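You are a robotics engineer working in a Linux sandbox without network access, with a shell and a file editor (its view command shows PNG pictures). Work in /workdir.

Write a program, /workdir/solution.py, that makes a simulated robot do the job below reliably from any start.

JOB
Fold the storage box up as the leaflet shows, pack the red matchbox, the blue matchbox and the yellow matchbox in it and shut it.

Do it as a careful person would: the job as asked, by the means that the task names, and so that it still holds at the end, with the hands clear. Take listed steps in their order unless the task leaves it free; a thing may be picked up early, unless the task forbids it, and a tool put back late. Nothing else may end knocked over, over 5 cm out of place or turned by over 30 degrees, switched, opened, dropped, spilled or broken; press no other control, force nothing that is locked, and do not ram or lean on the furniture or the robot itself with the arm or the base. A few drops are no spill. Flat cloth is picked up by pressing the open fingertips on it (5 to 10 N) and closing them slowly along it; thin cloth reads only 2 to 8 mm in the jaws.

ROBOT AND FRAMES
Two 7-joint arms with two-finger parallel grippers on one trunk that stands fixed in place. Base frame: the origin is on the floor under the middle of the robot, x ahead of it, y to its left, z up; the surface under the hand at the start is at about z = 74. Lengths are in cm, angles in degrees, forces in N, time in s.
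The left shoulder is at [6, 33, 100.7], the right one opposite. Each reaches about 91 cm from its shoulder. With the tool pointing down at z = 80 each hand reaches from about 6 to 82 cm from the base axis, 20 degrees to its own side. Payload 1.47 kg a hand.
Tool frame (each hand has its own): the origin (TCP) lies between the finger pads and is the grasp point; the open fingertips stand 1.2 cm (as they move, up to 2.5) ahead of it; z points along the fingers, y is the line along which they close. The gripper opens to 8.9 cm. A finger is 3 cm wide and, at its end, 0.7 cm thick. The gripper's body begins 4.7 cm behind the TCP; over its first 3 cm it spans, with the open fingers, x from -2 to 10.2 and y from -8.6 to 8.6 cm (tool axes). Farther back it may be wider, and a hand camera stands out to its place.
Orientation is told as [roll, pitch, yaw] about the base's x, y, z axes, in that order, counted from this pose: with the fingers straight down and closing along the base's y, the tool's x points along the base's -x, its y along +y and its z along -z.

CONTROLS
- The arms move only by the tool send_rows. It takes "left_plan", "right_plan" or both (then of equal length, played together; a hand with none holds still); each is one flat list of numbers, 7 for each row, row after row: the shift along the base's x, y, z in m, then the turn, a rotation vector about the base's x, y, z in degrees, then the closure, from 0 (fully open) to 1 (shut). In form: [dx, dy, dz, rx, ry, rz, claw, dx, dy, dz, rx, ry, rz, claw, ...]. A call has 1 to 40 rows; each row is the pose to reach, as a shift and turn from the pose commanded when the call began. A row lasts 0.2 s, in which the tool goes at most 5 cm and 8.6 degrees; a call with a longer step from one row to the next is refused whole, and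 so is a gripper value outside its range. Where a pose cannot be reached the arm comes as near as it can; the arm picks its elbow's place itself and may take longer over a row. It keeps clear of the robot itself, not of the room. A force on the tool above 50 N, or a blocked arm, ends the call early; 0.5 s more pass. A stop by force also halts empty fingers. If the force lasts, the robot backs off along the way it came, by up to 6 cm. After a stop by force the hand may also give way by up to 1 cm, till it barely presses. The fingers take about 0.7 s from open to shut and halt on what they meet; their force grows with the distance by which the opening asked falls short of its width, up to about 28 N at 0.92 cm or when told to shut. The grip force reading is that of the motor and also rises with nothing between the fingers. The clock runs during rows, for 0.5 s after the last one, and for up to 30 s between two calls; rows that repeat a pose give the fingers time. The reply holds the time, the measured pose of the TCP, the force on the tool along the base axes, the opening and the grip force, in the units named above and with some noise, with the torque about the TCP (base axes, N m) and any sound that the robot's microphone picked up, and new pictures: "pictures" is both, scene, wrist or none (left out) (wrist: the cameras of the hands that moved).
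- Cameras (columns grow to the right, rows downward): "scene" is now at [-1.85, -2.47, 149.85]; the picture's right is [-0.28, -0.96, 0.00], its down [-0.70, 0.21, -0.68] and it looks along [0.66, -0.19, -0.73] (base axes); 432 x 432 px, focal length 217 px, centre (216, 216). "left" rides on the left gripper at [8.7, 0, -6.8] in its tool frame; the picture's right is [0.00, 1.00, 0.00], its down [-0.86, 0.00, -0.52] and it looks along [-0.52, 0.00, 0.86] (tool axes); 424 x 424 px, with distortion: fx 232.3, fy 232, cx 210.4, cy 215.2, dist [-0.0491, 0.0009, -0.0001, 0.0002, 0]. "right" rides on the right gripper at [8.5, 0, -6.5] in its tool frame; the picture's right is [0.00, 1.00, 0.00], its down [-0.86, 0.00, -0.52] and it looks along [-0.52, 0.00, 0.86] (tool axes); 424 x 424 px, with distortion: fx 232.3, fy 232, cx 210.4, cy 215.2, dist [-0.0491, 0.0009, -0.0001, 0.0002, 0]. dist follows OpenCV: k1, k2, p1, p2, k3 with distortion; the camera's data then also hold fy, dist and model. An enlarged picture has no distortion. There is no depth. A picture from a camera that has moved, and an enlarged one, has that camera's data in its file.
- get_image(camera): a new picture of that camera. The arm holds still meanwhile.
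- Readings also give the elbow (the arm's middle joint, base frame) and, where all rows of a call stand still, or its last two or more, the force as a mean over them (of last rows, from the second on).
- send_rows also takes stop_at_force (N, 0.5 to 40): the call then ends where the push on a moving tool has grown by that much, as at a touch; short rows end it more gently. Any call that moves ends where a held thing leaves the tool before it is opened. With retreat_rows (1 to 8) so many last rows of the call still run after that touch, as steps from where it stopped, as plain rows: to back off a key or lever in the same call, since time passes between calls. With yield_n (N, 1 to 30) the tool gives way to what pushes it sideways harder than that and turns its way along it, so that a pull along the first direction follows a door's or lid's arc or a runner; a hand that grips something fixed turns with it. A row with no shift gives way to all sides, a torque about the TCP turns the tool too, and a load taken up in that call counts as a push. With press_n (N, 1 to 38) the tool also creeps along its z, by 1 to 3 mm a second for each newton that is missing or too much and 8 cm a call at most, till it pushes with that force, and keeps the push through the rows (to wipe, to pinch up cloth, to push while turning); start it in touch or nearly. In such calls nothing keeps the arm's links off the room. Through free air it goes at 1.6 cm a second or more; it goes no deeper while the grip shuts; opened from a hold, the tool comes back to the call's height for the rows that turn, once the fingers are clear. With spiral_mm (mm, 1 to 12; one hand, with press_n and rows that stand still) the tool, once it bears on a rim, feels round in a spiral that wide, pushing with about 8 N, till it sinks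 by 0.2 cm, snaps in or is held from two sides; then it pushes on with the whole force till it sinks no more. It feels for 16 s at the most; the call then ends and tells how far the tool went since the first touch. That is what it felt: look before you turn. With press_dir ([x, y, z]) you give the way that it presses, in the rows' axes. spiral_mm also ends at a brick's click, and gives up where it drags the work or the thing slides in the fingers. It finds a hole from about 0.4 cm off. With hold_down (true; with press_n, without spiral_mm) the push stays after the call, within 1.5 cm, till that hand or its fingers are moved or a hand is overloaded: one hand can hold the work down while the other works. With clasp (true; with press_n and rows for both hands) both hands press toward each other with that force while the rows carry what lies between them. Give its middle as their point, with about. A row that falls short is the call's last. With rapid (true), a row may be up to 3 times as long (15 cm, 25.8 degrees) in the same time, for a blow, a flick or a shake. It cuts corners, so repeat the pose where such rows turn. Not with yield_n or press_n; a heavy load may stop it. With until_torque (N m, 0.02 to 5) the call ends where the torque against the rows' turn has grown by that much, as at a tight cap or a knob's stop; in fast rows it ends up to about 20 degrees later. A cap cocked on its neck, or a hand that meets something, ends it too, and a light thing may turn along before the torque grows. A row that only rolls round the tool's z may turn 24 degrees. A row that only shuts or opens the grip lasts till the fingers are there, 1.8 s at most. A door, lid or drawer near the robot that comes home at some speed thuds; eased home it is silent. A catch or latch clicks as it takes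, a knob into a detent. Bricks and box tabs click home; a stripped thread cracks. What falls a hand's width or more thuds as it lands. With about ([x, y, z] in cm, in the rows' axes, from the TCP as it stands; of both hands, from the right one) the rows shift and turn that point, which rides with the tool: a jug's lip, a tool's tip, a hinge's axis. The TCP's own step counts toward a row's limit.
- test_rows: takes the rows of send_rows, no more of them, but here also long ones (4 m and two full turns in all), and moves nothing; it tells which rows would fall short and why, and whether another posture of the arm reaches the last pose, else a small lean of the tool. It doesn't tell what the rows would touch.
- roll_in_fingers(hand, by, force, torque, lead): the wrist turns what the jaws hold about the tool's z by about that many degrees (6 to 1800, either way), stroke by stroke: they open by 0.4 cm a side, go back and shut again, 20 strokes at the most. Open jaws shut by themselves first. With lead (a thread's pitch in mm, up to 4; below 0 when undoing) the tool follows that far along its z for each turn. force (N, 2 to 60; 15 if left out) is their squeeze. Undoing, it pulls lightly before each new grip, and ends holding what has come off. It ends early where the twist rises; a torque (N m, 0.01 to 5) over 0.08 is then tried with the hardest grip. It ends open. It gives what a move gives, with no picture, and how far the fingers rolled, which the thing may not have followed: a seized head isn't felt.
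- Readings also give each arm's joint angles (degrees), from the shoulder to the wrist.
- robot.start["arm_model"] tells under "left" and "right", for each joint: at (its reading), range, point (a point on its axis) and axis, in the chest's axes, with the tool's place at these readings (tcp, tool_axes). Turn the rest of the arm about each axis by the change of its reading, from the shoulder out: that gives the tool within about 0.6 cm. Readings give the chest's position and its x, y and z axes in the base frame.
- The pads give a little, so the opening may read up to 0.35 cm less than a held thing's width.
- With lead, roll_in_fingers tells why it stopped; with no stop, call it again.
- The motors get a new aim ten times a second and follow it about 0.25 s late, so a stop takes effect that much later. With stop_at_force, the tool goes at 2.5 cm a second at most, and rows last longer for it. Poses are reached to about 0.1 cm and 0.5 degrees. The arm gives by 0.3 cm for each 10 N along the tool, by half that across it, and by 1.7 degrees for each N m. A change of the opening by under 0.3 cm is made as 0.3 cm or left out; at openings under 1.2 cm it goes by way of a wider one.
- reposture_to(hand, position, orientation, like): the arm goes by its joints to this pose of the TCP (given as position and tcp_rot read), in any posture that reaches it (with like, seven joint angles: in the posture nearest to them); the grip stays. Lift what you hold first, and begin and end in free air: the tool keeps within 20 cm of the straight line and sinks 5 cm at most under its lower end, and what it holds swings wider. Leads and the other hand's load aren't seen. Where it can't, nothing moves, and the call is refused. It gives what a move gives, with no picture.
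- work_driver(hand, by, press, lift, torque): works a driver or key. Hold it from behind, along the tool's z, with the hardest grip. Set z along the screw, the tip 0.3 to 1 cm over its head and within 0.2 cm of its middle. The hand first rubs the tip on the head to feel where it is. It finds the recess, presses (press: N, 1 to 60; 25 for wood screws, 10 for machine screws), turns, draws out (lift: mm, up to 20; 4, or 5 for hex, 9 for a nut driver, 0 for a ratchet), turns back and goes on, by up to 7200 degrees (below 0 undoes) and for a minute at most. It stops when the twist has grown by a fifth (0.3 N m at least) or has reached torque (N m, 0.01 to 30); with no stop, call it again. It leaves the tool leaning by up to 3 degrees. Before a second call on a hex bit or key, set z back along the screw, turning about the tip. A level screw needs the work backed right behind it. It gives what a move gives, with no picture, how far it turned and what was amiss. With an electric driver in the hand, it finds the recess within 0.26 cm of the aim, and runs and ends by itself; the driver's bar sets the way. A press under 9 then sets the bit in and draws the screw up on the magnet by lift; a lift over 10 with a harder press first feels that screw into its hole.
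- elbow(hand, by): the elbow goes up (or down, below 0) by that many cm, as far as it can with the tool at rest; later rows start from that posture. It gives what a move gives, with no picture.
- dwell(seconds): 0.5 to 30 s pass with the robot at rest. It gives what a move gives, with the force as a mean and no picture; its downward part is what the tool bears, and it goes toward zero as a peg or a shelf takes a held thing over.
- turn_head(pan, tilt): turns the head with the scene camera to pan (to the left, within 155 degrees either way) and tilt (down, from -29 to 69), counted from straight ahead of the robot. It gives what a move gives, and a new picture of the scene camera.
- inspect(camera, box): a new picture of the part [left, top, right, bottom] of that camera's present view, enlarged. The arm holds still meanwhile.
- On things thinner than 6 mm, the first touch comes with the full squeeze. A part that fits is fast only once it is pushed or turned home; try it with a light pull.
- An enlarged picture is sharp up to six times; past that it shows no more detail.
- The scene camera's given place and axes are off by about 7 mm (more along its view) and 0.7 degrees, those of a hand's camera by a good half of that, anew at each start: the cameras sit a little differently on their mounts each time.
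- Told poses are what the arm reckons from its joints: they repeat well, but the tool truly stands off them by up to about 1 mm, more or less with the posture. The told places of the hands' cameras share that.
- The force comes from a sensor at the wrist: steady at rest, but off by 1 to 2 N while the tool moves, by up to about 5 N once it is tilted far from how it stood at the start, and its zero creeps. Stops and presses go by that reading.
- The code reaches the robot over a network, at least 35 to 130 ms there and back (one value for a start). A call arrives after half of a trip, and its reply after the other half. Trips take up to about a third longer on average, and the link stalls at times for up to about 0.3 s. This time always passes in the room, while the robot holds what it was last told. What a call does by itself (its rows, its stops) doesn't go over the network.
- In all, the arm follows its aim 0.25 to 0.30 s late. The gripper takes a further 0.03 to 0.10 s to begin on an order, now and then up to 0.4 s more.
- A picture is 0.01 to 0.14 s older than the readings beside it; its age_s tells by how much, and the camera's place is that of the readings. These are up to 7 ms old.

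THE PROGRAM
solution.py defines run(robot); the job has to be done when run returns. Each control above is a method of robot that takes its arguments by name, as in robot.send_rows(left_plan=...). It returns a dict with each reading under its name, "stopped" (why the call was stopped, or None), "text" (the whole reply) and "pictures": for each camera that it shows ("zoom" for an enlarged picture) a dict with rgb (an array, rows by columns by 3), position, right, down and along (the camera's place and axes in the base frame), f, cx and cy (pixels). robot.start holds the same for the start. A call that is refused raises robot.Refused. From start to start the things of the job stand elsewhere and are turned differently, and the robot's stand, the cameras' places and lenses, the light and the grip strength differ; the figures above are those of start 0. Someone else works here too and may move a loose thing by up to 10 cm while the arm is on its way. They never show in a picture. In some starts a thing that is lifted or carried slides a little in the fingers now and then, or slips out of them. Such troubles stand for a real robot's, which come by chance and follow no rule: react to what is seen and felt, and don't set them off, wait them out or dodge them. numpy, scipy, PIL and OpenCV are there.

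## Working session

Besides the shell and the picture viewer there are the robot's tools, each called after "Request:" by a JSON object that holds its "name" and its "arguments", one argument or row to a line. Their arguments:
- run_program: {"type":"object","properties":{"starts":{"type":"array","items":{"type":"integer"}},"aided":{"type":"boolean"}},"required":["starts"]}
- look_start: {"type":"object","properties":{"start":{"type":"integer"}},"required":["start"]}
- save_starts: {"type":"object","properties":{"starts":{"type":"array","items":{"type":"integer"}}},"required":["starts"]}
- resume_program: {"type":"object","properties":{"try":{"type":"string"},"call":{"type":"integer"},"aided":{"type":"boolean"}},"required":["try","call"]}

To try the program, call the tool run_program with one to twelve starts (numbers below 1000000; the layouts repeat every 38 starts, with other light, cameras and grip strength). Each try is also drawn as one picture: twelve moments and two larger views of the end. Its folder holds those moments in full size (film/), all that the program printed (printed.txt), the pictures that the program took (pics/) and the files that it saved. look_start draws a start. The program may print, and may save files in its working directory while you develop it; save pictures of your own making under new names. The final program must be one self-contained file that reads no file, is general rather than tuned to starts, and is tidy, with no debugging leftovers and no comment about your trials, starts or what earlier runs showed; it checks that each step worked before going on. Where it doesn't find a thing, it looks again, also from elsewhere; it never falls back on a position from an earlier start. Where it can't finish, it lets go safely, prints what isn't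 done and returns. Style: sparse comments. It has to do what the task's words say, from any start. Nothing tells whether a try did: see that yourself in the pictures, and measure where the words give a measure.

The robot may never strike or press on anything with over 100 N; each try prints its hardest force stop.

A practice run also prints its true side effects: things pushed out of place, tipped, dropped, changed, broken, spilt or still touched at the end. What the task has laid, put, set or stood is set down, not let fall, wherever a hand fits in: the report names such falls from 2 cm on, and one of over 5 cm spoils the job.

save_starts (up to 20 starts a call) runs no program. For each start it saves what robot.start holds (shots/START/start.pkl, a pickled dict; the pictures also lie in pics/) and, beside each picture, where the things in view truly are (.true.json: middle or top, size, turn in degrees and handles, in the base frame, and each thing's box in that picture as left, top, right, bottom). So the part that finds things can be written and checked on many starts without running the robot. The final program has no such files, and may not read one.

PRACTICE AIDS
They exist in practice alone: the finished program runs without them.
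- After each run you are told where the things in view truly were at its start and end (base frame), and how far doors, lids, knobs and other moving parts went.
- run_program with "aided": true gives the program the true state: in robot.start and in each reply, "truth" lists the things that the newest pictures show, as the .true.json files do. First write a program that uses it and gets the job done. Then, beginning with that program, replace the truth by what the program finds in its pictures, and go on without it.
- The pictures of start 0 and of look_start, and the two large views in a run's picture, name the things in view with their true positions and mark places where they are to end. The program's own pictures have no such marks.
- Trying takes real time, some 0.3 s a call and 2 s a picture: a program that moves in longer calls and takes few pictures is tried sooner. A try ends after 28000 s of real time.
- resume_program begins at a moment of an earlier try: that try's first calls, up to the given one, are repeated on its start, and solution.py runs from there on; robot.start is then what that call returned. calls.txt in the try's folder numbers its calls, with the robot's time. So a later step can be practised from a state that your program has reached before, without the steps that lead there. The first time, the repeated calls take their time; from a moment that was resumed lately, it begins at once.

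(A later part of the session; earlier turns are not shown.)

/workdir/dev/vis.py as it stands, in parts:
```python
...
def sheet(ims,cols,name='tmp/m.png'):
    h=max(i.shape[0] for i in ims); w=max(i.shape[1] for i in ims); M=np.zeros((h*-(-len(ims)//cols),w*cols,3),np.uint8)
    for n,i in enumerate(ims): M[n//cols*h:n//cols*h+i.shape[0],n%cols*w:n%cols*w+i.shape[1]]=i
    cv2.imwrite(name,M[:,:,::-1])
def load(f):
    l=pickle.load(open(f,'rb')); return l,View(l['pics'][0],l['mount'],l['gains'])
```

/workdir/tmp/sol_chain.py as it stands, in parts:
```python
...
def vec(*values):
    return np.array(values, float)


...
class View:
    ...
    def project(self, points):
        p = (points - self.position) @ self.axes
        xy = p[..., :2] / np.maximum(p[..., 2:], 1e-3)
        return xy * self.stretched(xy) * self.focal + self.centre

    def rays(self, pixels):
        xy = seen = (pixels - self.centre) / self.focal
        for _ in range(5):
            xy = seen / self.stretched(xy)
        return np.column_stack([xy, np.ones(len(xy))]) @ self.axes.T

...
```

```bash
cd /workdir && cat src/e_pack.py
```

```text
class Packing(Bench):
    def reaches(self, *path):
        return 'short' not in self.robot.test_rows(**self.arms.plan('right', path))['text']

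    def standing(self):
        return self.angles.get('back', 0) > 60

    def grips(self, colour, narrow=False):
        """Upright grips that keep the hand over the mat and clear of the other matchboxes and of the box."""
        (x, y, along), box, found = self.matchboxes[colour], self.box, []
        for quarter in range(-4, 5):
            yaw, size = wrap(along, 180) + 90 * quarter, MATCHBOX[1 - quarter % 2]
            q = vec(x, y, TABLE + 0.4, 0, 0, yaw, size + 2)
            if not -14 < yaw < 260 or narrow and quarter % 2 or stretch(q) > REACH:
                continue
            elbow = 5.3 + 0.37 * q[6]
            hand, fingers = ([q[:3] + tool_axes(q) @ (a, s * b, 0) for a, b in points for s in (1, -1)] for points in (
                ((10.9, 2.2), (1.5, elbow), (-1.5, elbow), (-5.5, 2.5)), [(a, q[6] / 2 + 1.0) for a in (-1.6, 0, 1.6)]))
            if any(p[1] > self.mat.left + 2 or p[0] > self.mat.back + 4 for p in hand):
                continue
            if self.standing() and any(abs(box.local(p)[0]) < 14 and abs(box.local(p)[1]) < 8 for p in hand + fingers):
                continue
            if all(gap_to(m, p) > 0.3 for c, m in self.matchboxes.items() if c != colour for p in fingers):
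                found.append((abs(yaw - (0 if narrow else 70)) + 60 * (quarter % 2) + 6 * max(bearing(q) + 8 - yaw, 0), q))
        return [q for _, q in sorted(found, key=lambda f: f[0])]

    def slide(self, colour, q, way):
        """Draws a matchbox the given way under the fingertips, which touch it at q."""
        arms = self.arms
        way = way * min(1, 9 / norm(way))
        self.travel(shifted(q, (*0.6 * way[:2], 7)), 24 if self.standing() else 14)
        arms.go('right', raised(q, 3))
        if arms.go('right', raised(q, -0.8), step=0.2, stop_at_force=1.5):
            arms.by('right', press_n=3, press_dir=[0, 0, -1], wait=2)
            arms.by('right', way * 1.08, step=0.6, press_n=3, press_dir=[0, 0, -1])
            self.matchboxes[colour][:2] += way[:2]
        arms.by('right', (0, 0, 2))
        arms.by('right', -7 * tool_axes(q)[:, 2])

    def draw_out(self, colour):
        """Slides a matchbox toward open ground, the hand leaning away from the box or from the mat's borders."""
        mat, box = self.mat, self.box
        start = vec(*self.matchboxes[colour][:2], TABLE + MATCHBOX[2])
        p = box.local(start)
        if self.standing() and abs(p[0]) < 24 and abs(p[1]) < 16:
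            return self.slide(colour, touching(box.pose(p, 24 * p[:2] / norm(p[:2]))), box.way(9 if p[0] > -9 else -9, 0, 0))
        goal = vec(min(start[0], mat.back - 6), min(start[1], mat.left - 5.5), start[2])
        while stretch(vec(*goal, 0, 0, 0, 0)) > REACH - 2.5 or norm(goal - start) < 3:
            goal[0] -= 0.5
        if start[0] > mat.back - 5.5 or start[1] < mat.left - 15:
            postures = [(*-30 * heading(yaw)[:2], yaw) for yaw in (60, 45, 30)]
        else:
            postures = [(-lean, -40 + lean / 4, 180) for lean in (0, 8, 16, 24, 30)]
        postures += [(-lean, -lean, 225) for lean in (30, 34, 38)]
        poses = [touching(vec(*start, *posture, 0)) for posture in postures]
        self.slide(colour, next((q for q in poses if stretch(q) < REACH), min(poses, key=stretch)), goal - start)

    def take(self, colour, narrow=False):
        """Grips the matchbox where it is seen last thing; returns its size between the fingers."""
        arms = self.arms
        for attempt in range(12):
            grips = [q for q in self.grips(colour, narrow) if self.reaches(raised(q, 7), q)]
            if grips:
                q, before = grips[0], self.matchboxes[colour]
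                if narrow:
                    q = vec(*q[:2], TABLE + 1.0, -LEAN * cos(q[5]), -LEAN * sin(q[5]), *q[5:])
                self.travel(raised(q, 5), 24 if attempt else 16)
                seen = self.spot(self.view(), colour, before, 4)
                change = self.matchboxes[colour] - before
                if seen and norm(change[:2]) < 1.2 and abs(wrap(change[2], 180)) < 12:
                    q += (*change[:2], 0, 0, 0, wrap(change[2], 180), 0)
                    if self.close_on(q):
                        return q[6] - 2
            else:
                self.locate(colour)
                if not any(self.reaches(raised(q, 7), q) for q in self.grips(colour, narrow)):
                    self.draw_out(colour)
            self.locate(colour)
        raise Trouble('the %s matchbox could not be gripped' % colour)

    def close_on(self, q):
        arms, size = self.arms, q[6] - 2
        arms.go('right', raised(q, 2.2))
        if not arms.go('right', q, step=0.5, stop_at_force=6):
            arms.by('right', width=size - 0.6, wait=4)
            if self.holds(size):
                return True
            arms.by('right', width=size + 2, wait=2)
        arms.by('right', (0, 0, 5))
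        return False

    def holds(self, size):
        return size - 0.45 < self.arms.width('right') < size + 0.35

    def carry(self, colour, size, *path):
        """Tells whether the matchbox came along; if not, looks where it lies."""
        arms = self.arms
        for q in (raised(arms.pose['right'], 2.4), *path):
            arms.go('right', q, step=3, until_lost=True)
            if not self.holds(size):
                self.matchboxes[colour][:2] = arms.pose['right'][:2]
                arms.by('right', width=size + 0.5, wait=2)
                arms.by('right', (0, 0, 8))
                self.locate(colour)
                return False
        return True

    def set_down(self, q, size, room):
        arms = self.arms
        arms.go('right', raised(q, -0.6), step=0.25, stop_at_force=3)
        arms.by('right', width=size + room, wait=3)

    def park(self, colour, place):
        arms = self.arms
        for _ in range(4):
            size = self.take(colour)
            q = arms.pose['right']
            yaw = min((a for a in range(0, 181, 90) if (a % 180 == 0) == (size < 4.5)), key=lambda a: abs(a - q[5]))
            goal = vec(*place, q[2], 0, 0, yaw, q[6])
            side = vec(q[0], min(q[1], self.mat.left - 14), q[2] + 2.4, *q[3:])
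            if self.carry(colour, size, side, raised(goal, 2.4)):
                self.set_down(goal, size, 2)
                arms.by('right', (0, 0, 5))
                if not self.spot(self.view(), colour, place, 4):
                    self.locate(colour)
                return
        raise Trouble('the %s matchbox keeps slipping' % colour)

    def slot(self):
        """X, Y and the height of a free place in the box; failing that, the top of a matchbox."""
        def room(x):
            rim = [self.box.at(x + a, -0.4 + b, 0) for a in (-2.5, 0, 2.5) for b in (-2.7, -1.3, 0, 1.3, 2.7)]
            return min([gap_to(self.matchboxes[c], p) for c in self.packed for p in rim] + [1])

        x = next((x for x in (-4.6, 4.6) if room(x) > 0.3), max(np.arange(-4.6, 4.7, 0.1), key=room))
        if room(x) > -0.25:
            return x, -0.4, 0
        x, y, _ = min((self.box.local(vec(*self.matchboxes[c][:2], 0)) for c in self.packed), key=lambda p: abs(p[1]))
        return np.clip(x, -4.6, 4.6), np.clip(y, -1.5, 0.3), MATCHBOX[2]

    def put_in(self, colour):
        arms, box = self.arms, self.box
        self.rest(1, 0)
        size = self.take(colour, True)
        q, (x, y, z) = arms.pose['right'], self.slot()
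        s = np.sign(box.local(q[:3])[0])
        goal = box.pose((x, y, z + q[2] - TABLE + THICK + abs(x) / 25), (-1.3 * x, -LEAN), 0, q[6])
        beside = box.pose((19 * s, -2, 3.4), (0, -LEAN), 0, q[6])
        if self.carry(colour, size, beside, shifted(beside, box.way(-5 * s, 0, 4.4)), shifted(goal, box.way(0, -0.8, 6.6 - z)),
                      shifted(goal, box.way(0, -0.3, 2.2))):
            self.set_down(goal, size, 0.5)
            arms.by('right', box.way(0, -1, 8), step=2)
            self.matchboxes[colour] = vec(*goal[:2], box.turned)

    def pack(self, colour):
        """Puts the matchbox in, till it is seen inside and clear of where the wings and the tuck go down."""
        for _ in range(7):
            x, y, along = self.matchboxes[colour]
            p, skew = self.box.local(vec(x, y, TABLE + THICK + MATCHBOX[2])), along - self.box.turned
            half = abs(vec((sin(skew), cos(skew)), (cos(skew), sin(skew)))) @ MATCHBOX[:2] / 2
            way = np.clip(p[:2], half - (7.3, 4.6), (7.3, 9) - half) - p[:2]
            if abs(p[0]) > 8 or abs(p[1]) > HALF:
                self.put_in(colour)
            elif way.any():
                q = self.box.pose((p[0], min(p[1], 0.6), p[2] + 0.2), (-p[0], -LEAN))
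                self.slide(colour, q, self.box.way(*(way + 0.5 * np.sign(way)), 0))
            else:
                self.packed.append(colour)
                return
            view = self.look()
            for c in self.packed:
                self.spot(view, c, self.box.origin, 6)
            if not self.spot(view, colour, self.matchboxes[colour], 8):
                self.locate(colour)
        raise Trouble('the %s matchbox did not come to lie in the box' % colour)


class Job(Folding, Packing):
    def work_place(self):
        """Where both hands reach the box and the left one stays clear of the things beside the mat."""
        mat = self.mat
        turned = np.clip(5 + 0.48 * (47 - mat.edge), 5, 15)
        x = max(mat.edge + 6.2 + 8.6 * sin(turned), 36.5)
        return Frame(x, min(-26 - 0.38 * (54 - x), mat.left - 21), turned)

    def clear_mat(self):
        """Sets the matchboxes aside on the right, those last that have to be slid out first."""
        x, y, _ = self.work_place().origin
        for sliding in (False, True):
            colours = sorted(set(COLOURS) - set(self.parked), key=lambda c: self.matchboxes[c][1])
            if sliding and colours:
                self.bring(Frame(self.mat.edge + 8.5, self.mat.left - 24, 0), 2, 8)
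            for colour in colours:
                if sliding or self.grips(colour):
                    self.park(colour, (x + 12 - 8 * len(self.parked), y - 37))
                    self.parked.append(colour)

    def attempt(self, step):
        """Tells whether the step ran through; if not, both hands let go."""
        try:
            step()
            return True
        except (Trouble, self.robot.Refused) as trouble:
            print('Letting go because %s.' % trouble)
        for hand in HAND.values():
            try:
                self.arms.draw_back(hand)
            except (Trouble, self.robot.Refused) as trouble:
                print('Not clear yet because %s.' % trouble)
        return False

    def persist(self, step):
        """Gives a step that fails a second go, after a new look at the box."""
        self.arms.clicks = 0
        return self.attempt(step) or (self.mat is None or self.attempt(self.look)) and self.attempt(step)

    def fold(self, step, expected, slack):
        """Repeats the step till the folds are seen to stand within slack degrees of what is expected."""
        for _ in range(3):
            self.move_box()
            self.attempt(step)
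            self.look(expected)
            if all(self.angles[name] > angle - slack for name, angle in expected.items()):
                return
        raise Trouble('the fold does not stay')

    def raise_front(self):
        """The front wall is raised from below, where it overhangs the table's edge."""
        mat = self.mat
        self.bring(Frame(mat.edge + np.interp(mat.edge, (22, 36), (8.3, 6.5)), max(mat.left - 16, -23.5), 0), 0.5, 4)
        self.front_wall()

    def move_box(self):
        """Takes the box by its front wall, where that stands free, to the work place."""
        if self.angles.get('front', 0) < 74 or self.angles.get('lid', 0) > 10:
            return
        goal = self.work_place()
        for _ in range(4):
            if norm(self.box.origin - goal.origin) < 2 and abs(self.box.turned - goal.turned) < 3.5:
                return
            self.attempt(partial(self.carry_box, goal))
            self.look()
        raise Trouble('the box could not be moved')

    def lock(self, s):
        """Repeats the roll till both tabs have clicked; a wall that isn't locked may stand or spring out again."""
        def assume(**parts):
            self.angles.update({HAND[s] + ' ' + part.replace('_', ' '): angle for part, angle in parts.items()})

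        for _ in range(3):
            if not self.clicked():
                self.move_box()
                self.attempt(partial(self.inner_wall, s))
            assume(outer=90, top=90, inner=90, front_ear=90, back_ear=90)
            if self.clicked():
                return self.look()
            if not self.attempt(self.look):
                assume(outer=46, top=58, inner=38)
                self.look()
        raise Trouble('the tabs do not go into their slots')

    def steps(self):
        def fold(name, step, s, angle, slack):
            return 'fold the ' + name, lambda: self.fold(lambda: step(*s), {name: angle}, slack)

        return [('find the things', self.survey), ('set the matchboxes aside', self.clear_mat),
                fold('front', self.raise_front, (), 86, 12), fold('back', self.back_wall, (), 82, 12),
                *[fold(HAND[s] + ' back ear', self.back_ear, (s,), 85, 16) for s in (-1, 1)],
                *[fold(HAND[s] + ' front ear', self.front_ear, (s,), 86, 16) for s in (-1, 1)],
                *[fold(HAND[s] + ' outer', self.outer_wall, (s,), 47, 18) for s in (1, -1)],
                *[('lock the %s wall' % HAND[s], partial(self.lock, s)) for s in (-1, 1)],
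                *[('pack the %s matchbox' % colour, partial(self.pack, colour)) for colour in COLOURS],
                fold('right wing', self.wing, (1,), 92, 8), fold('tuck', self.tuck, (), 62, 12), fold('left wing', self.wing, (-1,), 92, 8),
                ('shut the lid', partial(self.fold, self.shut, {'lid': 96, 'tuck': 82}, 7))]


def run(robot):
    job = Job(robot)
    steps = job.steps()
    for k, (_, step) in enumerate(steps):
        if not job.persist(step):
            print('Not done: %s.' % ', '.join(name for name, _ in steps[k:]))
            return
    print('The box is folded, packed and shut.')
```

```bash
cd /workdir && ls runs/076_start52 | head -60; cat runs/076_start52/trace.txt | tail -40; cat dev/vis.py | head -40; cat src/x_dbg.py
```

```text
calls.txt
film
film.png
joints.pkl
look_004.pkl
look_006.pkl
look_008.pkl
look_013.pkl
look_023.pkl
look_026.pkl
look_036.pkl
look_042.pkl
look_052.pkl
look_054.pkl
look_062.pkl
look_064.pkl
look_071.pkl
look_073.pkl
look_075.pkl
look_077.pkl
look_079.pkl
look_081.pkl
look_083.pkl
look_085.pkl
look_087.pkl
look_090.pkl
look_093.pkl
look_095.pkl
look_097.pkl
look_099.pkl
pics
poses.pkl
printed.txt
solution.py
state_0.pkl
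state_101.pkl
state_8.pkl
trace.txt
91 park t133 r tip[22. -5. 17.] F[0.2 0.3 0.2] w0.00  
92 park t136 r tip[-5.9 -0.9 25.5] F[ 0.2 -0.2  0. ] w8.89  
@ 93 park box [ 37.4 -20.8] -1 err [0.  0.1] 0 
94 park t139 r tip[-20.1  24.2  26. ] F[0.1 0.  0. ] w8.89  
@ 95 park spot red False true [79.7, 5.2, 74.8] -19.0 0
96 park t140 r tip[-20.2  23.7  26. ] F[ 0.  -0.1  0.3] w8.89  
@ 97 park spot red False true [79.7, 5.2, 74.8] -19.0 0
98 park t142 r tip[ 1.  24.4 26.1] F[ 0.1 -0.1  0.2] w8.89  
@ 99 park spot red False true [79.7, 5.2, 74.8] -19.0 0
100 park t145 r tip[-19.9   4.2  26.1] F[0.5 0.6 0. ] w8.89  at 50 N (the readings are from after the stop); the commanded pose is now the measured one
!! 100 park r stopped in row 9 (left hand): the force on the tool passed its limit at 50 N (the readings are from after the stop); the commanded pose is now the measured one
!! Traceback (most recent call last):
  File "solution.py", line 1446, in inner
    try: step()
         ~~~~^^
  File "solution.py", line 1237, in clear_mat
    self.park(colour, (x + 12 - 8 * len(self.parked), y - 37))
    ~~~~~~~~~^^^^^^^^^^^^^^^^^^^^^^^^^^^^^^^^^^^^^^^^^^^^^^^^^
  File "solution.py", line 1158, in park
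    size = self.take(colour)
  File "solution.py", line 1117, in take
    self.locate(colour)
    ~~~~~~~~~~~^^^^^^^^
  File "solution.py", line 732, in locate
    if not any(self.spot(self.peer(place), colour, place, 18) for place in places):
           ~~~^^^^^^^^^^^^^^^^^^^^^^^^^^^^^^^^^^^^^^^^^^^^^^^^^^^^^^^^^^^^^^^^^^^^
  File "solution.py", line 732, in <genexpr>
    if not any(self.spot(self.peer(place), colour, place, 18) for place in places):
                         ~~~~~~~~~^^^^^^^
  File "solution.py", line 691, in peer
    self.travel(q, 24)
    ~~~~~~~~~~~^^^^^^^
  File "solution.py", line 676, in travel
    arms.go('right', *[within_reach(raised(q, top - q[2])) for q in (arms.pose['right'], goal) if q[2] < top - 1], goal, wait=1)
    ~~~~~~~^^^^^^^^^^^^^^^^^^^^^^^^^^^^^^^^^^^^^^^^^^^^^^^^^^^^^^^^^^^^^^^^^^^^^^^^^^^^^^^^^^^^^^^^^^^^^^^^^^^^^^^^^^^^^^^^^^^^^
  File "solution.py", line 209, in go
    raise Trouble('a move of the %s hand was stopped by force' % hand)
<run_path>.Trouble: a move of the right hand was stopped by force

# 101 end t145
import sys; sys.path.insert(0,'.'); sys.path.insert(0,'dev')
import pickle,time,glob
from solution import *
def tr(l):
    t=l['truth']['storage box']; A={NAMES[short(k)]:v['now'] for k,v in l['truth'].items() if 'now' in v and k.startswith('storage box')}
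    return Frame(t['centre'][0],t['centre'][1],t['yaw']+90),A
def draw(view,box,angles,reach=2.5,k=3,crop=None):
    im=cv2.resize(np.uint8(np.clip(view.rgb*1.4,0,255)),None,fx=k,fy=k,interpolation=cv2.INTER_CUBIC)
    e=find_edges(view,box,angles,reach); P=e.pixels-e.shift[:,None]*e.normals
    for p,q,r,s in zip(P,e.pixels,e.rim,e.strength):
        a,b=[tuple(int(v) for v in (z+.5)*k) for z in (p,q)]
        if s>.3: cv2.line(im,a,b,(255,255,255),1)
        cv2.circle(im,a,1,((0,255,0) if r else (0,255,255)) if s>.5 else (255,0,0),-1)
    lo=np.maximum(P.min(0)-12,0)*k; hi=(P.max(0)+12)*k
    return im[int(lo[1]):int(hi[1]),int(lo[0]):int(hi[0])]
def sheet(ims,cols,name='tmp/m.png'):
    h=max(i.shape[0] for i in ims); w=max(i.shape[1] for i in ims); M=np.zeros((h*-(-len(ims)//cols),w*cols,3),np.uint8)
    for n,i in enumerate(ims): M[n//cols*h:n//cols*h+i.shape[0],n%cols*w:n%cols*w+i.shape[1]]=i
    cv2.imwrite(name,M[:,:,::-1])
def load(f):
    l=pickle.load(open(f,'rb')); return l,View(l['pics'][0],l['mount'],l['gains'])


import pickle, os, time, traceback
np.set_printoptions(precision=2, suppress=True, linewidth=200)
KNOWN = ('t:', 'left_', 'right_', 'chest', 'head pan')
NAMES = dict(FW='front', BW='back', L='lid', TF='tuck', **{h[0].upper() + k: h + ' ' + v for h in ('left', 'right') for k, v in dict(FE='front ear', BE='back ear', OW='outer', WT='top', IW='inner', LW='wing').items()})
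SHORT = {v: k for k, v in NAMES.items()}
def extra(r): return " ".join(l.replace("the force on the tool changed by as much as was asked; the commanded pose now lies on the row's line, as far along as the tool got", "touch") for l in r["text"].split("\n") if not l.startswith(KNOWN) and "joints allow" not in l and "stops so far" not in l)[:260]
def short(n): return ''.join(w[0] for w in n[12:].split()).upper()
class Spy:
    def __init__(s, robot, n=0):
        s.r, s.n, s.start, s.Refused, s.truth, s.log, s.seen, s.tag = robot, n, robot.start, robot.Refused, {}, [], {}, ''
        s.out = open('trace.txt', 'w'); s.job = None; s.joints = []; s.note(robot.start)
    def note(s, r):
        for t in r.get('truth', []) or []: s.truth[t['name']] = t; s.seen[t['name']] = s.n
    def tell(s, *a): s.out.write(' '.join(map(str, a)) + '\n'); s.out.flush()
    def __getattr__(s, name):
        f = getattr(s.r, name)
        def call(**kw):
            s.n += 1; r = f(**kw); s.note(r); e = extra(r)
            if name == 'send_rows':
                h = 'left' if 'left_plan' in kw else 'right'
                F = s.job.box if s.job and s.job.box else Frame(0, 0, 90)
                ax = Rotation.from_euler('xyz', r[h + '_tcp_rot'], degrees=True).as_matrix() @ DOWN
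                tip = r[h + '_position'] + ax[:, 2] * tip_ahead(r[h + '_grip_width'])
                s.tell('%d %s t%.0f %s tip%s F%s w%.2f %s' % (s.n, s.tag, r['t'], h[0], F.local(tip).round(1), (r[h + '_wrist_force'] @ F.axes).round(1), r[h + '_grip_width'], s.news() + e[-90:]))
                s.joints.append((s.n, s.tag, h, r[h + '_joint angles'], r[h + '_elbow'], tip, ax))
                if e.strip() and not e.endswith('touch') and 'left the tool' not in e: s.tell('!!', s.n, s.tag, h[0], e)
            if name == 'reposture_to': s.tell('%d %s t%.0f reposture %s %s %s' % (s.n, s.tag, r['t'], kw['hand'], r[kw['hand'] + '_joint angles'], e))
            return r
        return call
    def angles(s, since=0): return {short(k): t['now'] for k, t in s.truth.items() if 'now' in t and k.startswith('storage box') and s.seen[k] >= since}
    def news(s):
        a = s.angles(); t = s.truth.get('storage box'); old = s.__dict__.setdefault('old', {})
        if t: a.update(x=t['centre'][0] * 5, y=t['centre'][1] * 5, yaw=t['yaw'] + 90, tilt=t['tilt'])
        d = {k: v for k, v in a.items() if abs(v - old.get(k, 0)) > .9}; old.update(d)
        out = ' '.join('%s=%.1f' % (k, v / 5) if k in 'xy' else '%s=%.0f' % (k, v) for k, v in d.items()) + ' '
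        for c in COLOURS:
            t = s.truth.get(c + ' matchbox')
            if t:
                v = vec(*t['centre'], t['yaw'] / 20, t['tilt'] / 20)
                if norm(v - old.get(c, 0)) > .25: old[c] = v; out += '%s%s/%.0f/%.0f ' % (c[0], t['centre'], t['yaw'], t['tilt'])
        return out
    def frame(s):
        t = s.truth['storage box']; return Frame(t['centre'][0], t['centre'][1], t['yaw'] + 90)
    def snap(s, c=None, half=42):
        pic = SCENE; c = s.job.box.origin + vec(2, 0, 3) if c is None else c
        d = c - pic['position']; z = d @ pic['along']
        u, v = pic['cx'] + pic['f'] * (d @ pic['right']) / z, pic['cy'] + pic['f'] * (d @ pic['down']) / z
        return s.inspect(camera='scene', box=[int(u - half), int(v - half), int(u - half) + 2 * half, int(v - half) + 2 * half])
SCENE = {}
def freeze(v): return ('F', *v.origin[:2], v.turned) if isinstance(v, Frame) else v
def thaw(v): return Frame(*v[1:]) if isinstance(v, tuple) and len(v) == 4 and isinstance(v[0], str) and v[0] == 'F' else v
def begin(robot, state=None):
    spy = Spy(robot); job = Job(spy); spy.job = job
    if state:
        d = pickle.load(open('/workdir/runs/%s/state_%d.pkl' % state, 'rb')); spy.n = state[1]; spy.step = d.pop('step')
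        SCENE.update(d.pop('scene')); spy.truth.update({**d.pop('truth'), **spy.truth}); spy.seen = {k: 0 for k in spy.truth}; job.arms.pose = d.pop('pose')
        for k, v in d.items(): setattr(job, k, thaw(v))
    else: spy.step = 0; SCENE.update({k: v for k, v in robot.start['pictures']['scene'].items() if k != 'rgb'})
    rows = job.arms.rows
    def logged(hand, path, *a):
        out = rows(hand, path, *a); spy.log += [(spy.n + 1, spy.tag, hand, q) for q in out]; return out
    job.arms.rows = logged
    return spy, job
def mark(spy, tag, step):
    job = spy.job; spy.tag = tag
    d = {k: freeze(v) for k, v in vars(job).items() if k not in ('robot', 'arms') and not callable(v)}
    pickle.dump(dict(d, pose=job.arms.pose, scene=SCENE, truth=spy.truth, step=step), open('state_%d.pkl' % spy.n, 'wb'))
    pickle.dump(spy.joints, open('joints.pkl', 'wb')); pickle.dump(spy.log, open('poses.pkl', 'wb'))
    spy.tell('#', spy.n, tag, 't%.0f' % job.arms.last['t'])
def midway(robot, runs):
    """Resumes inside a step: runs = [(folder, call)]."""
    def last(run, call):
        J = [j for j in pickle.load(open('/workdir/runs/%s/joints.pkl' % run, 'rb')) if j[0] <= call and j[2] == 'right']
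        return norm(vec(*J[-1][3]) - robot.start['right_joint angles'])
    run, call = min(runs, key=lambda r: last(*r))
    n = max(k for k in (int(f[6:-4]) for f in os.listdir('/workdir/runs/' + run) if f.startswith('state_')) if k <= call)
    spy, job = begin(robot, (run, n)); spy.n = call; spy.tag = TAGS[spy.step]
    for k, tag, hand, q in pickle.load(open('/workdir/runs/%s/poses.pkl' % run, 'rb')):
        if k <= call: job.arms.pose[hand] = q
    watch(spy, job)
    return spy, job
```

```bash
cd /workdir && sed -n 1,200p runs/076_start52/trace.txt | grep -v '^[0-9]' | head -50; python -c "
import sys; sys.path.insert(0,'dev')
from vis import *
ims=[]
for n in (8,64,71,73,75,95):
    l,v=load('runs/076_start52/look_%03d.pkl'%n)
    im=np.uint8(np.clip(v.rgb*1.3,0,255)).copy()
    t=l['truth']['red matchbox']; print(n,t['centre'],v.position)
    p=v.project(vec(*t['centre'])); cv2.circle(im,(int(p[0]),int(p[1])),25,(255,255,255),1)
    ims.append(im)
sheet(ims,3)
"
```

```text
# 0 survey t0
@ mat err [ 0.3 -0.1  0.4  1. ] mount [-0.03 -0.12  0.65 -0.04  0.11 -0.22] gains [1.11 1.   0.87] box [ 0.05 -0.03  0.  ] 0.11502245108298573 ('blue', array([-0. ,  0.4])) ('red', array([-0.2,  0.1])) ('yellow', array([-0.1,  0. ]))
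# 8 park t13
@ 13 park spot blue True true [54.1, -37.8, 74.8] -96.0 0 err [-0.26 -0.22] 0
@ 23 park spot blue True true [48.8, -69.7, 74.8] -180.0 0 err [-0.22  0.38] 2
@ 26 park spot yellow True true [56.5, -4.2, 75.0] 159.0 0 err [-0.25 -0.07] 2
@ 36 park spot yellow True true [50.1, -35.1, 74.8] 168.0 0 err [-0.26 -0.07] 2
@ 42 park spot yellow True true [50.1, -35.1, 74.8] 168.0 0 err [-0.26 -0.16] 0
@ 52 park spot yellow True true [40.5, -69.4, 74.8] 180.0 0 err [-0.17 -0.25] 0
@ 54 park box [ 38.8 -14.5] -0 err [-0.1 -0. ] 1 
@ 62 park box [ 37.5 -20.8] -0 err [0.1 0.1] 1 
@ 64 park spot red True true [70.5, 2.7, 74.8] -21.0 0 err [-0.16 -0.05] 0
@ 71 park spot red False true [79.7, 5.2, 74.8] -19.0 0
@ 73 park spot red False true [79.7, 5.2, 74.8] -19.0 0
@ 75 park spot red False true [79.7, 5.2, 74.8] -19.0 0
@ 77 park spot red False true [79.7, 5.2, 74.8] -19.0 0
@ 79 park spot red False true [79.7, 5.2, 74.8] -19.0 0
@ 81 park spot red False true [79.7, 5.2, 74.8] -19.0 0
@ 83 park spot red False true [79.7, 5.2, 74.8] -19.0 0
@ 85 park spot red False true [79.7, 5.2, 74.8] -19.0 0
@ 87 park spot red False true [79.7, 5.2, 74.8] -19.0 0
!! Traceback (most recent call last):
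  File "solution.py", line 1446, in inner
    try: step()
         ~~~~^^
  File "solution.py", line 1237, in clear_mat
    self.park(colour, (x + 12 - 8 * len(self.parked), y - 37))
    ~~~~~~~~~^^^^^^^^^^^^^^^^^^^^^^^^^^^^^^^^^^^^^^^^^^^^^^^^^
  File "solution.py", line 1158, in park
    size = self.take(colour)
  File "solution.py", line 1120, in take
    self.locate(colour)
    ~~~~~~~~~~~^^^^^^^^
  File "solution.py", line 733, in locate
    raise Trouble('the %s matchbox was not found' % colour)
<run_path>.Trouble: the red matchbox was not found

@ 90 park box [ 37.4 -20.8] -1 err [0.  0.1] 0 
@ 93 park box [ 37.4 -20.8] -1 err [0.  0.1] 0 
@ 95 park spot red False true [79.7, 5.2, 74.8] -19.0 0
@ 97 park spot red False true [79.7, 5.2, 74.8] -19.0 0
@ 99 park spot red False true [79.7, 5.2, 74.8] -19.0 0
!! 100 park r stopped in row 9 (left hand): the force on the tool passed its limit at 50 N (the readings are from after the stop); the commanded pose is now the measured one
!! Traceback (most recent call last):
  File "solution.py", line 1446, in inner
    try: step()
         ~~~~^^
  File "solution.py", line 1237, in clear_mat
    self.park(colour, (x + 12 - 8 * len(self.parked), y - 37))
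    ~~~~~~~~~^^^^^^^^^^^^^^^^^^^^^^^^^^^^^^^^^^^^^^^^^^^^^^^^^
8 [70.5, 2.7, 74.8] [ 47.23 -12.22 111.86]
64 [70.5, 2.7, 74.8] [ 55.33  -8.35 104.97]
71 [79.7, 5.2, 74.8] [ 55.4   -8.57 104.98]
73 [79.7, 5.2, 74.8] [ 56.22  -7.81 106.88]
75 [79.7, 5.2, 74.8] [ 54.63 -26.82 106.92]
95 [79.7, 5.2, 74.8] [ 55.42  -8.55 104.93]
```

View /workdir/tmp/m.png

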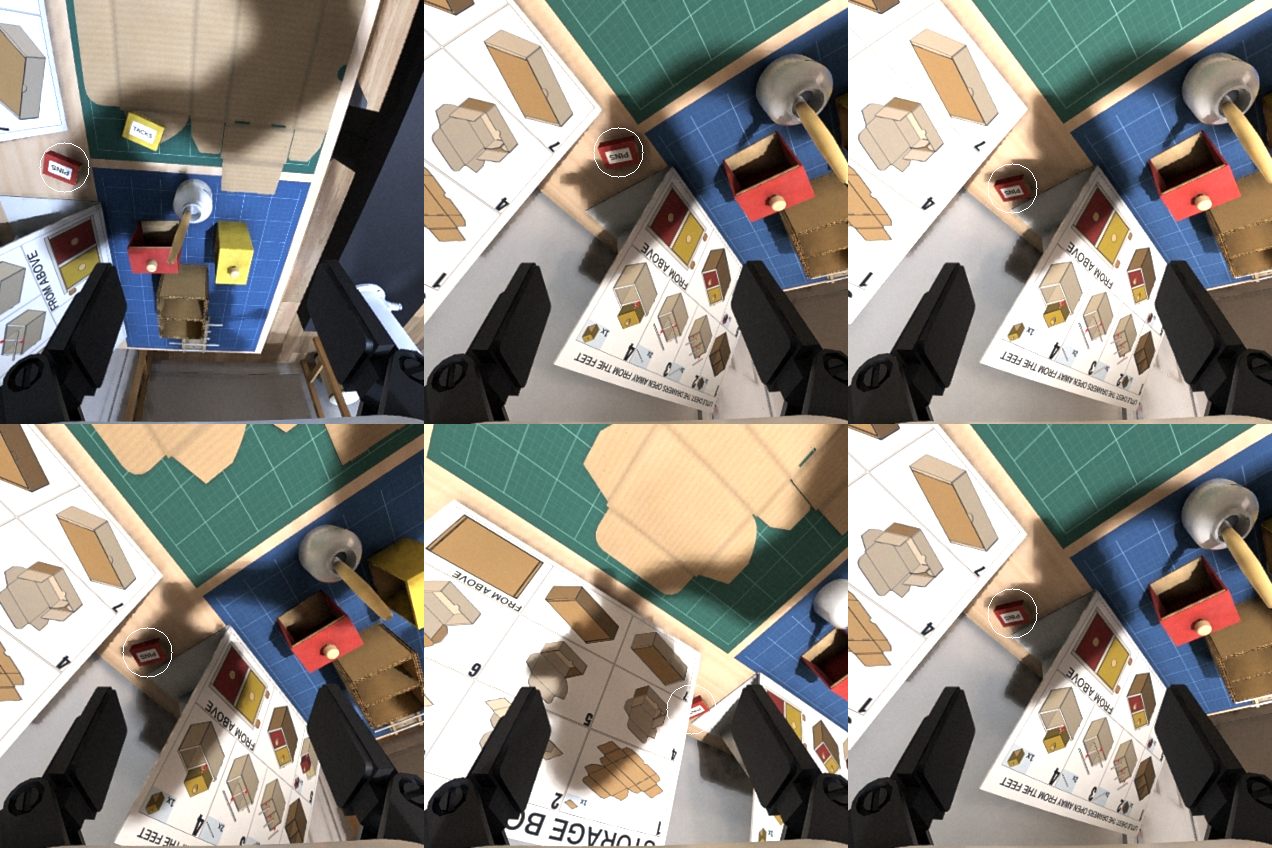

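```bash
cd /workdir && python -c "
import sys; sys.path.insert(0,'dev')
from vis import *
l,v=load('runs/076_start52/look_071.pkl')
for k,t in l['truth'].items():
    if not k.startswith('storage'): print(k,t)
l8,v8=load('runs/076_start52/look_008.pkl'); l75,v75=load('runs/076_start52/look_075.pkl');l73,v73=load('runs/076_start52/look_073.pkl')
def hit(v,p,z=74):
    r=v.rays(np.array([p],float))[0]; return v.position+r*(z-v.position[2])/r[2]
def tri(*vp):
    A=0;b=0
    for v,p in vp:
        r=v.rays(np.array([p],float))[0]; r/=norm(r); M=np.eye(3)-np.outer(r,r); A=A+M; b=b+M@v.position
    return np.linalg.solve(A,b)
print('right foot',hit(v,(1024-848,109)),hit(v73,(162,578-424)))
print('left foot',hit(v,(1096-848,168)),hit(v73,(230,628-424)))
print('right edge pt', tri((v,(1024-848,109)),(v75,(700-424,652-424))))
print('left top', tri((v,(980-848,360)),(v73,(113,845-424))))
print('shadow/back', hit(v,(1010-848,212)), hit(v,(965-848,180)), hit(v,(1040-848,250)))
print('right edge rays', [ (hit(v,(p[0]-848,p[1]),z).round(1)) for p in [(848,300)] for z in (85,90,95)])
"; grep -n '^6[2-9]\|^7[0-1]' runs/076_start52/trace.txt; grep -n -i "leaflet" NOTES*.md | head
```

```text
red matchbox {'name': 'red matchbox', 'centre': [79.7, 5.2, 74.8], 'size': [5.4, 3.8, 1.7], 'yaw': -19.0, 'tilt': 0, 'foot_top_z': [74.0, 75.7]}
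blue matchbox {'name': 'blue matchbox', 'centre': [48.8, -69.7, 74.8], 'size': [5.4, 3.8, 1.7], 'yaw': -180.0, 'tilt': 0, 'foot_top_z': [74.0, 75.7]}
yellow matchbox {'name': 'yellow matchbox', 'centre': [40.5, -69.4, 74.8], 'size': [5.4, 3.8, 1.7], 'yaw': 180.0, 'tilt': 0, 'foot_top_z': [74.0, 75.7]}
short paste brush {'name': 'short paste brush', 'centre': [49.4, 6.5, 83.6], 'size': [1.3, 1.3, 16.8], 'yaw': -90.0, 'tilt': 6, 'foot_top_z': [75.1, 92.0]}
yellow little drawer {'name': 'yellow little drawer', 'centre': [41.0, 15.5, 79.2], 'size': [5.5, 7.9, 10.3], 'yaw': 0.0, 'tilt': 0, 'foot_top_z': [74.0, 84.3]}
glue pot {'name': 'glue pot', 'centre': [48.5, 6.5, 77.3], 'size': [6.4, 6.4, 6.6], 'yaw': -90.0, 'tilt': 0, 'foot_top_z': [74.0, 80.6]}
red little drawer {'name': 'red little drawer', 'centre': [54.5, 15.0, 79.2], 'size': [5.5, 7.9, 10.3], 'yaw': -86.0, 'tilt': 0, 'foot_top_z': [74.0, 84.3]}
little chest {'name': 'little chest', 'centre': [49.5, 30.7, 78.4], 'size': [15.1, 9.6, 8.8], 'yaw': -90.0, 'tilt': 0, 'foot_top_z': [74.0, 82.8]}
leaflet {'name': 'leaflet', 'centre': [78.2, -24.5, 87.3], 'size': [42.0, 19.3, 26.5], 'yaw': -90.0, 'tilt': 0, 'foot_top_z': [74.0, 100.5]}
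long edging strip {'name': 'long edging strip', 'centre': [46.5, 42.1, 75.7], 'size': [13.8, 0.6, 0.2], 'yaw': 1.0, 'tilt': 0, 'foot_top_z': [75.6, 75.8]}
green round tray {'name': 'green round tray', 'centre': [40.4, -86.6, 75.2], 'size': [8.2, 11.0, 2.4], 'yaw': 174.0, 'tilt': 0, 'foot_top_z': [74.0, 76.4]}
right foot [69.12 -3.64 74.  ] [68.94 -3.1  74.  ]
left foot [65.76  9.61 74.  ] [65.46  9.74 74.  ]
right edge pt [68.4  -3.78 74.64]
left top [86.4  13.97 98.75]
shadow/back [85.03  9.63 74.  ] [86.47 -0.46 74.  ] [87.81 22.32 74.  ]
right edge rays [array([144.2,   4.4,  85. ]), array([122. ,   1.1,  90. ]), array([99.7, -2.1, 95. ])]
55:63 park t94 r tip[-20.2  24.1  26.1] F[0.1 0.1 0. ] w8.89  
57:65 park t96 r tip[-21.7  29.    9.5] F[ 0.4 -0.2  0. ] w0.00  
58:66 park t97 r tip[-24.9  33.4   5.5] F[ 0.4 -0.2  0. ] w0.00  
59:67 park t102 r tip[-24.9  33.4   1.7] F[ 0.5 -0.4  0. ] w0.00  r[79.7, 5.2, 74.8]/-19/0 
60:68 park t103 r tip[-24.9  33.4   3.7] F[ 0.3 -0.3 -0.2] w0.00  
61:69 park t104 r tip[-21.9  31.6   9.7] F[ 0.3 -0.4 -0.1] w0.00  
62:70 park t106 r tip[-20.1  24.1  26.1] F[ 0.1 -0.2 -0.3] w8.89  
NOTES.md:5:Leaflet: 2 front+back up, 3 ears in, 4 outer walls up, 5 inner walls roll, 6 wings+tuck, 7 shut (all inside).
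NOTES.md:12:Layout: table axis-aligned, front edge x = glue_x-21.5 (22..47 in 5 cm steps), y shift 0/+5. Start0: edge~37, green mat y -5..-55, x 38.5..76.5, glue pot (58.5,1.5) r3.2 h6.6 brush to z92 leaning +x, yellow drawer (51,10.5) h10.3, red drawer (64.5,10), leaflet foot x~80. Near table: start 15; far: 1,4,5,12. Matchboxes may lie on blank (4,8,10,13,14) or behind glue pot (1,2,3,4,5,7,8,10..).
```

```bash
cd /workdir && for s in 50 51; do echo == $s; grep ' shut ' runs/076_start$s/trace.txt | head -34 | cut -c1-170; done; echo; grep ' shut ' runs/076_start44/trace.txt | head -28 | cut -c1-170
```

```text
== 50
# 552 shut t1120
553 shut t1121 r tip[22.  -5.1 17. ] F[-0.5 -0.3 -0.7] w0.00  
554 shut t1122 r tip[22. -5. 17.] F[-0.6 -0.3 -0.6] w0.00  
555 shut t1123 l tip[-22.  -5.  17.] F[-0.4 -0.9 -0.4] w0.00  
556 shut t1124 l tip[-22.  -5.  29.] F[-0.3 -0.6 -0.2] w0.00  
557 shut t1128 reposture left [17.0, 2.0, 20.3, 105.7, 15.6, 59.1, 128.4] 
558 shut t1129 l tip[-22.   -5.1  17. ] F[-0.4 -0.6 -0.2] w0.00  
559 shut t1131 l tip[-9.5 -0.   8.2] F[-0.3 -0.9  0. ] w6.02  
560 shut t1133 l tip[-9.5 -0.   6. ] F[-0.3 -0.6 -0.3] w6.02  
561 shut t1135 l tip[-9.5 -0.   5. ] F[-1.  -0.9  0.2] w6.02  stopped in row 5 (left hand): touch
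562 shut t1136 l tip[-9.4  0.1  4.9] F[-4.6 -3.3 11.6] w6.14  
563 shut t1138 r tip[ 3.   8.3 15.3] F[-0.8 -0.1 -0.8] w0.00  
564 shut t1141 r tip[ 3.  -2.6  7. ] F[-0.3  0.   0.1] w0.00 LLW=89 L=82 
565 shut t1143 r tip[ 3.  -5.1 11.4] F[-0.9 -0.1 -0.4] w0.00 L=56 
566 shut t1144 r tip[ 3.  -7.7  9. ] F[-0.6 -0.3 -0.4] w0.00 L=62 
567 shut t1145 r tip[ 3.  -7.   8.7] F[ 0.  -1.3 -0.1] w0.00 L=61 TF=84 
568 shut t1146 r tip[ 3.  -6.5  9.6] F[-1.  -1.3 -0.2] w0.00 L=56 TF=90 
569 shut t1147 r tip[ 3.  -6.8  8.3] F[-1.2 -0.8 -0.3] w0.00 L=63 
570 shut t1148 r tip[ 3.  -7.   6.8] F[-0.2 -1.2 -0.3] w0.00 L=71 
571 shut t1149 r tip[ 3.  -9.   7.3] F[-0.8 -0.4 -0.5] w0.00 TF=72 
572 shut t1150 r tip[ 3.  -9.1 13.3] F[-0.5 -0.  -1. ] w0.00 BW=91 L=45 TF=63 
573 shut t1153 r tip[ 3.  -2.6  6.9] F[-0.6 -1.3 -0.5] w0.00 L=50 TF=132 x=55.6 y=-26.2 yaw=14 b[53.7, -21.6, 75.0]/-167/0 r[56.2, -30.5, 75.0]/14/0 y[55.1, -26.0, 75.0]/
574 shut t1154 r tip[ 3.  -2.6  6.9] F[-1.  -1.4  0. ] w0.00 LLW=88 L=49 
575 shut t1156 r tip[ 3.  -2.4  5.7] F[-1.  -2.4  7.9] w0.00 FW=91 L=45 TF=87 x=58.3 y=-26.0 yaw=23 b[55.7, -21.7, 75.0]/-158/0 r[59.4, -30.2, 75.0]/23/0 y[57.6, -26.0, 7
576 shut t1157 r tip[ 3.  -2.6 13.3] F[-0.7 -0.4 -1.4] w0.00 BW=89 L=34 TF=70 
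577 shut t1158 l tip[-13.5  -0.1  11.4] F[-0.3 -0.8 -0.6] w6.02  
578 shut t1159 l tip[-22.   -5.   16.9] F[-0.3 -0.7 -0.4] w0.00 TF=71 
579 shut t1162 r tip[21.9 -4.9 17. ] F[-0.7 -0.3 -0.9] w0.00  
580 shut t1165 r tip[-3.3  0.9 25.5] F[-0.8 -0.2 -1. ] w8.90  
@ 581 shut box [ 58.3 -25.8] 22 err [0.  0.2] -1 L=34/34 FW=89/91 BW=90/? LBE=90/90 RBE=90/? LFE=90/90 RFE=90/90 ROW=90/90 LOW=90/90 LWT=90/89 LIW=90/90 RWT=90/87 RIW=90/
582 shut t1173 r tip[21.9 -5.  17.1] F[-0.3  0.2 -0.8] w0.00  
583 shut t1174 r tip[21.9 -5.  17. ] F[-0.4 -0.  -0.8] w0.00  
584 shut t1175 r tip[21.9 -4.9 17. ] F[-0.7 -0.  -0.9] w0.00  
585 shut t1176 l tip[-22.1  -4.9  17. ] F[-0.5 -0.7 -0.5] w0.00  
== 51
# 539 shut t1036
540 shut t1037 r tip[22.  -5.1 17. ] F[-0.1  0.  -0.1] w0.00  
541 shut t1038 r tip[22. -5. 17.] F[ 0.1 -0.1  0. ] w0.00  
542 shut t1039 l tip[-22.  -5.  17.] F[ 0.8  0.4 -0.7] w0.00  
543 shut t1040 l tip[-22.1  -5.1  29. ] F[ 0.5  0.5 -0.4] w0.00  
544 shut t1044 reposture left [40.8, -5.5, 3.6, 114.4, 15.0, 55.7, 136.3] 
545 shut t1046 l tip[-22.  -5.  17.] F[-0.1  0.5 -0.8] w0.00  
546 shut t1047 l tip[-9.5 -0.   8.1] F[ 1.2  0.4 -0.3] w6.05  
547 shut t1049 l tip[-9.5  0.   5.9] F[0.8 0.1 0.1] w6.05  
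548 shut t1050 l tip[-9.5 -0.   5.2] F[ 0.2 -0.1  0. ] w6.05  stopped in row 5 (left hand): touch
549 shut t1052 l tip[-9.4  0.1  5.1] F[-3.9 -1.9 12.2] w6.19  
550 shut t1054 r tip[ 2.9  8.3 15.4] F[-0.5  0.3  0.1] w0.00  
551 shut t1057 r tip[ 3.  -2.6  7. ] F[0.2 0.6 0.4] w0.00 L=82 
552 shut t1058 r tip[ 3.  -5.1 11.5] F[-0.2  0.1  0.3] w0.00 L=56 
553 shut t1060 r tip[ 3.  -7.7  9. ] F[ 0.1  0.1 -0.1] w0.00 L=62 TF=64 
554 shut t1060 r tip[ 3.  -7.1  8.7] F[-0.8 -1.1  0.6] w0.00 L=60 TF=80 
555 shut t1062 r tip[ 3.  -6.5  9.6] F[-0.7 -0.8  0.4] w0.00 L=54 TF=88 
556 shut t1062 r tip[ 3.1 -6.8  8.3] F[-0.1 -0.7  0.5] w0.00 L=62 
557 shut t1063 r tip[ 3.  -7.   6.8] F[-0.1 -0.7  0.5] w0.00  
558 shut t1064 r tip[ 3.1 -9.   7.3] F[-0.1  0.   0. ] w0.00 TF=64 
559 shut t1065 r tip[ 3.1 -9.  13.3] F[-0.2  0.3 -0.1] w0.00 BW=91 L=44 TF=62 
560 shut t1068 r tip[ 3.3 -2.6  7. ] F[ 0.5 -1.   0.9] w0.00 L=54 RLW=88 TF=133 x=49.3 y=-28.0 yaw=14 b[47.7, -23.6, 75.0]/-168/0 r[50.2, -32.7, 75.0]/-163/0 y[49.0, -28.
561 shut t1069 r tip[ 3.1 -2.5  6.9] F[ 2.  -1.4  1.2] w0.00 L=53 
562 shut t1071 r tip[ 3.3 -2.5  5.7] F[ 4.2 -4.6 10.2] w0.00 TF=128 x=49.6 yaw=17 r[50.8, -32.6, 75.0]/-160/0 y[49.3, -28.2, 75.0]/-165/0 
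563 shut t1072 r tip[ 3.  -2.5 13.2] F[ 0.4 -0.2 -0.2] w0.00 L=36 TF=75 x=52.0 y=-27.8 yaw=18 b[50.0, -23.5, 75.0]/-164/0 r[53.1, -32.4, 75.0]/-159/0 y[51.6, -28.0, 75.0]
564 shut t1074 l tip[-13.6  -0.   11.7] F[ 0.5  0.3 -0.6] w6.05  
565 shut t1075 l tip[-21.9  -5.   17. ] F[ 0.7 -0.1 -0.4] w0.00  
566 shut t1076 r tip[22. -5. 17.] F[ 0.3 -0.   0. ] w0.00  
567 shut t1078 r tip[22.  -5.  28.9] F[ 0.   0.  -0.4] w0.00  
568 shut t1081 reposture right [-54.7, 4.3, 23.4, 97.7, 13.6, 91.7, 12.7] 
569 shut t1082 r tip[22. -5. 17.] F[-0.4  0.4  0.1] w0.00  
570 shut t1086 r tip[-3.   1.  25.5] F[ 0.1  0.2 -0.1] w8.87  
@ 571 shut box [ 52.  -27.8] 18 err [-0. -0.] -0 L=36/36 FW=89/90 BW=90/? LBE=90/90 RBE=90/? LFE=90/90 RFE=90/90 ROW=90/90 LOW=90/90 LWT=90/89 LIW=90/90 RWT=90/88 RIW=90/
572 shut t1093 r tip[22.1 -5.  17. ] F[-0.1  0.6  0.4] w0.00  

# 518 shut t1042
519 shut t1044 r tip[22.  -5.  17.1] F[ 0.1 -0.3 -1.4] w0.00  
520 shut t1045 r tip[22.  -5.  17.1] F[ 0.1 -0.3 -1.6] w0.00  
521 shut t1046 l tip[-22.  -5.  17.] F[ 0.4 -0.2 -0.2] w0.00  
522 shut t1047 l tip[-22.  -5.  29.] F[ 0.4 -0.2 -0.2] w0.00  
523 shut t1051 reposture left [31.9, -7.7, 17.7, 116.6, 16.0, 54.5, 140.1] 
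524 shut t1052 l tip[-22.  -5.  17.] F[ 0.4 -0.3 -0.6] w0.00  
525 shut t1054 l tip[-9.5 -0.   8.2] F[ 0.4 -0.1 -0.2] w6.01  
526 shut t1056 l tip[-9.5  0.   6. ] F[ 0.7  0.  -0.2] w6.01  
527 shut t1057 l tip[-9.5  0.   5.1] F[-0.  -0.1  0.6] w6.01  stopped in row 5 (left hand): touch
528 shut t1058 l tip[-9.4  0.1  5.1] F[-4.1 -2.4 11.6] w6.12 LOW=90 b[43.0, -25.7, 75.0]/-174/0 
529 shut t1060 r tip[ 3.   8.4 15.4] F[ 0.7 -1.2 -2.6] w0.00  
530 shut t1064 r tip[ 3.  -2.5  7. ] F[ 0.6 -1.4 -1.8] w0.00 L=82 
531 shut t1065 r tip[ 3.  -5.1 11.5] F[ 0.2 -1.3 -2. ] w0.00 L=56 
532 shut t1067 r tip[ 3.  -7.7  9.1] F[ 0.4 -1.5 -2.1] w0.00 L=62 
533 shut t1067 r tip[ 2.9 -7.   8.7] F[ 0.7 -1.7 -2. ] w0.00 L=60 TF=80 
534 shut t1068 r tip[ 2.9 -5.5  9.2] F[ 0.8 -2.9 -1.4] w0.00 L=55 LBE=90 TF=106 
535 shut t1069 r tip[ 3.  -5.8  8. ] F[-0.4 -3.1 -1.6] w0.00 L=62 
536 shut t1070 r tip[ 3.  -6.1  6.7] F[-0. -3. -2.] w0.00 TF=103 
537 shut t1071 r tip[ 3.  -8.1  7.1] F[ 0.2 -1.4 -2.4] w0.00 TF=102 
538 shut t1072 r tip[ 3.  -8.1 13.2] F[ 0.2 -1.4 -2.6] w0.00 L=70 
539 shut t1075 r tip[ 3.  -2.5  7. ] F[ 0.7 -0.9 -1.6] w0.00 L=83 TF=95 
540 shut t1077 r tip[ 3.  -2.5  5.5] F[ 0.4 -2.4  1.2] w0.00 L=92 
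541 shut t1078 r tip[ 3.  -2.5 13.4] F[-0.2 -1.1 -2.8] w0.00 BW=91 TF=88 
542 shut t1079 l tip[-12.5   0.   10.9] F[ 0.4  0.  -0.3] w6.01 LOW=90 LBE=90 ow 3 (left hand): the held thing left the tool; the commanded pose is now the measured one
543 shut t1080 l tip[-13.4   0.1  14. ] F[ 0.6 -0.3 -0.2] w6.01  
544 shut t1081 l tip[-22.  -5.  17.] F[ 0.4 -0.2 -0.4] w0.00  
545 shut t1083 r tip[22.  -5.  16.8] F[ 0.  -0.5 -1.3] w0.00  
```

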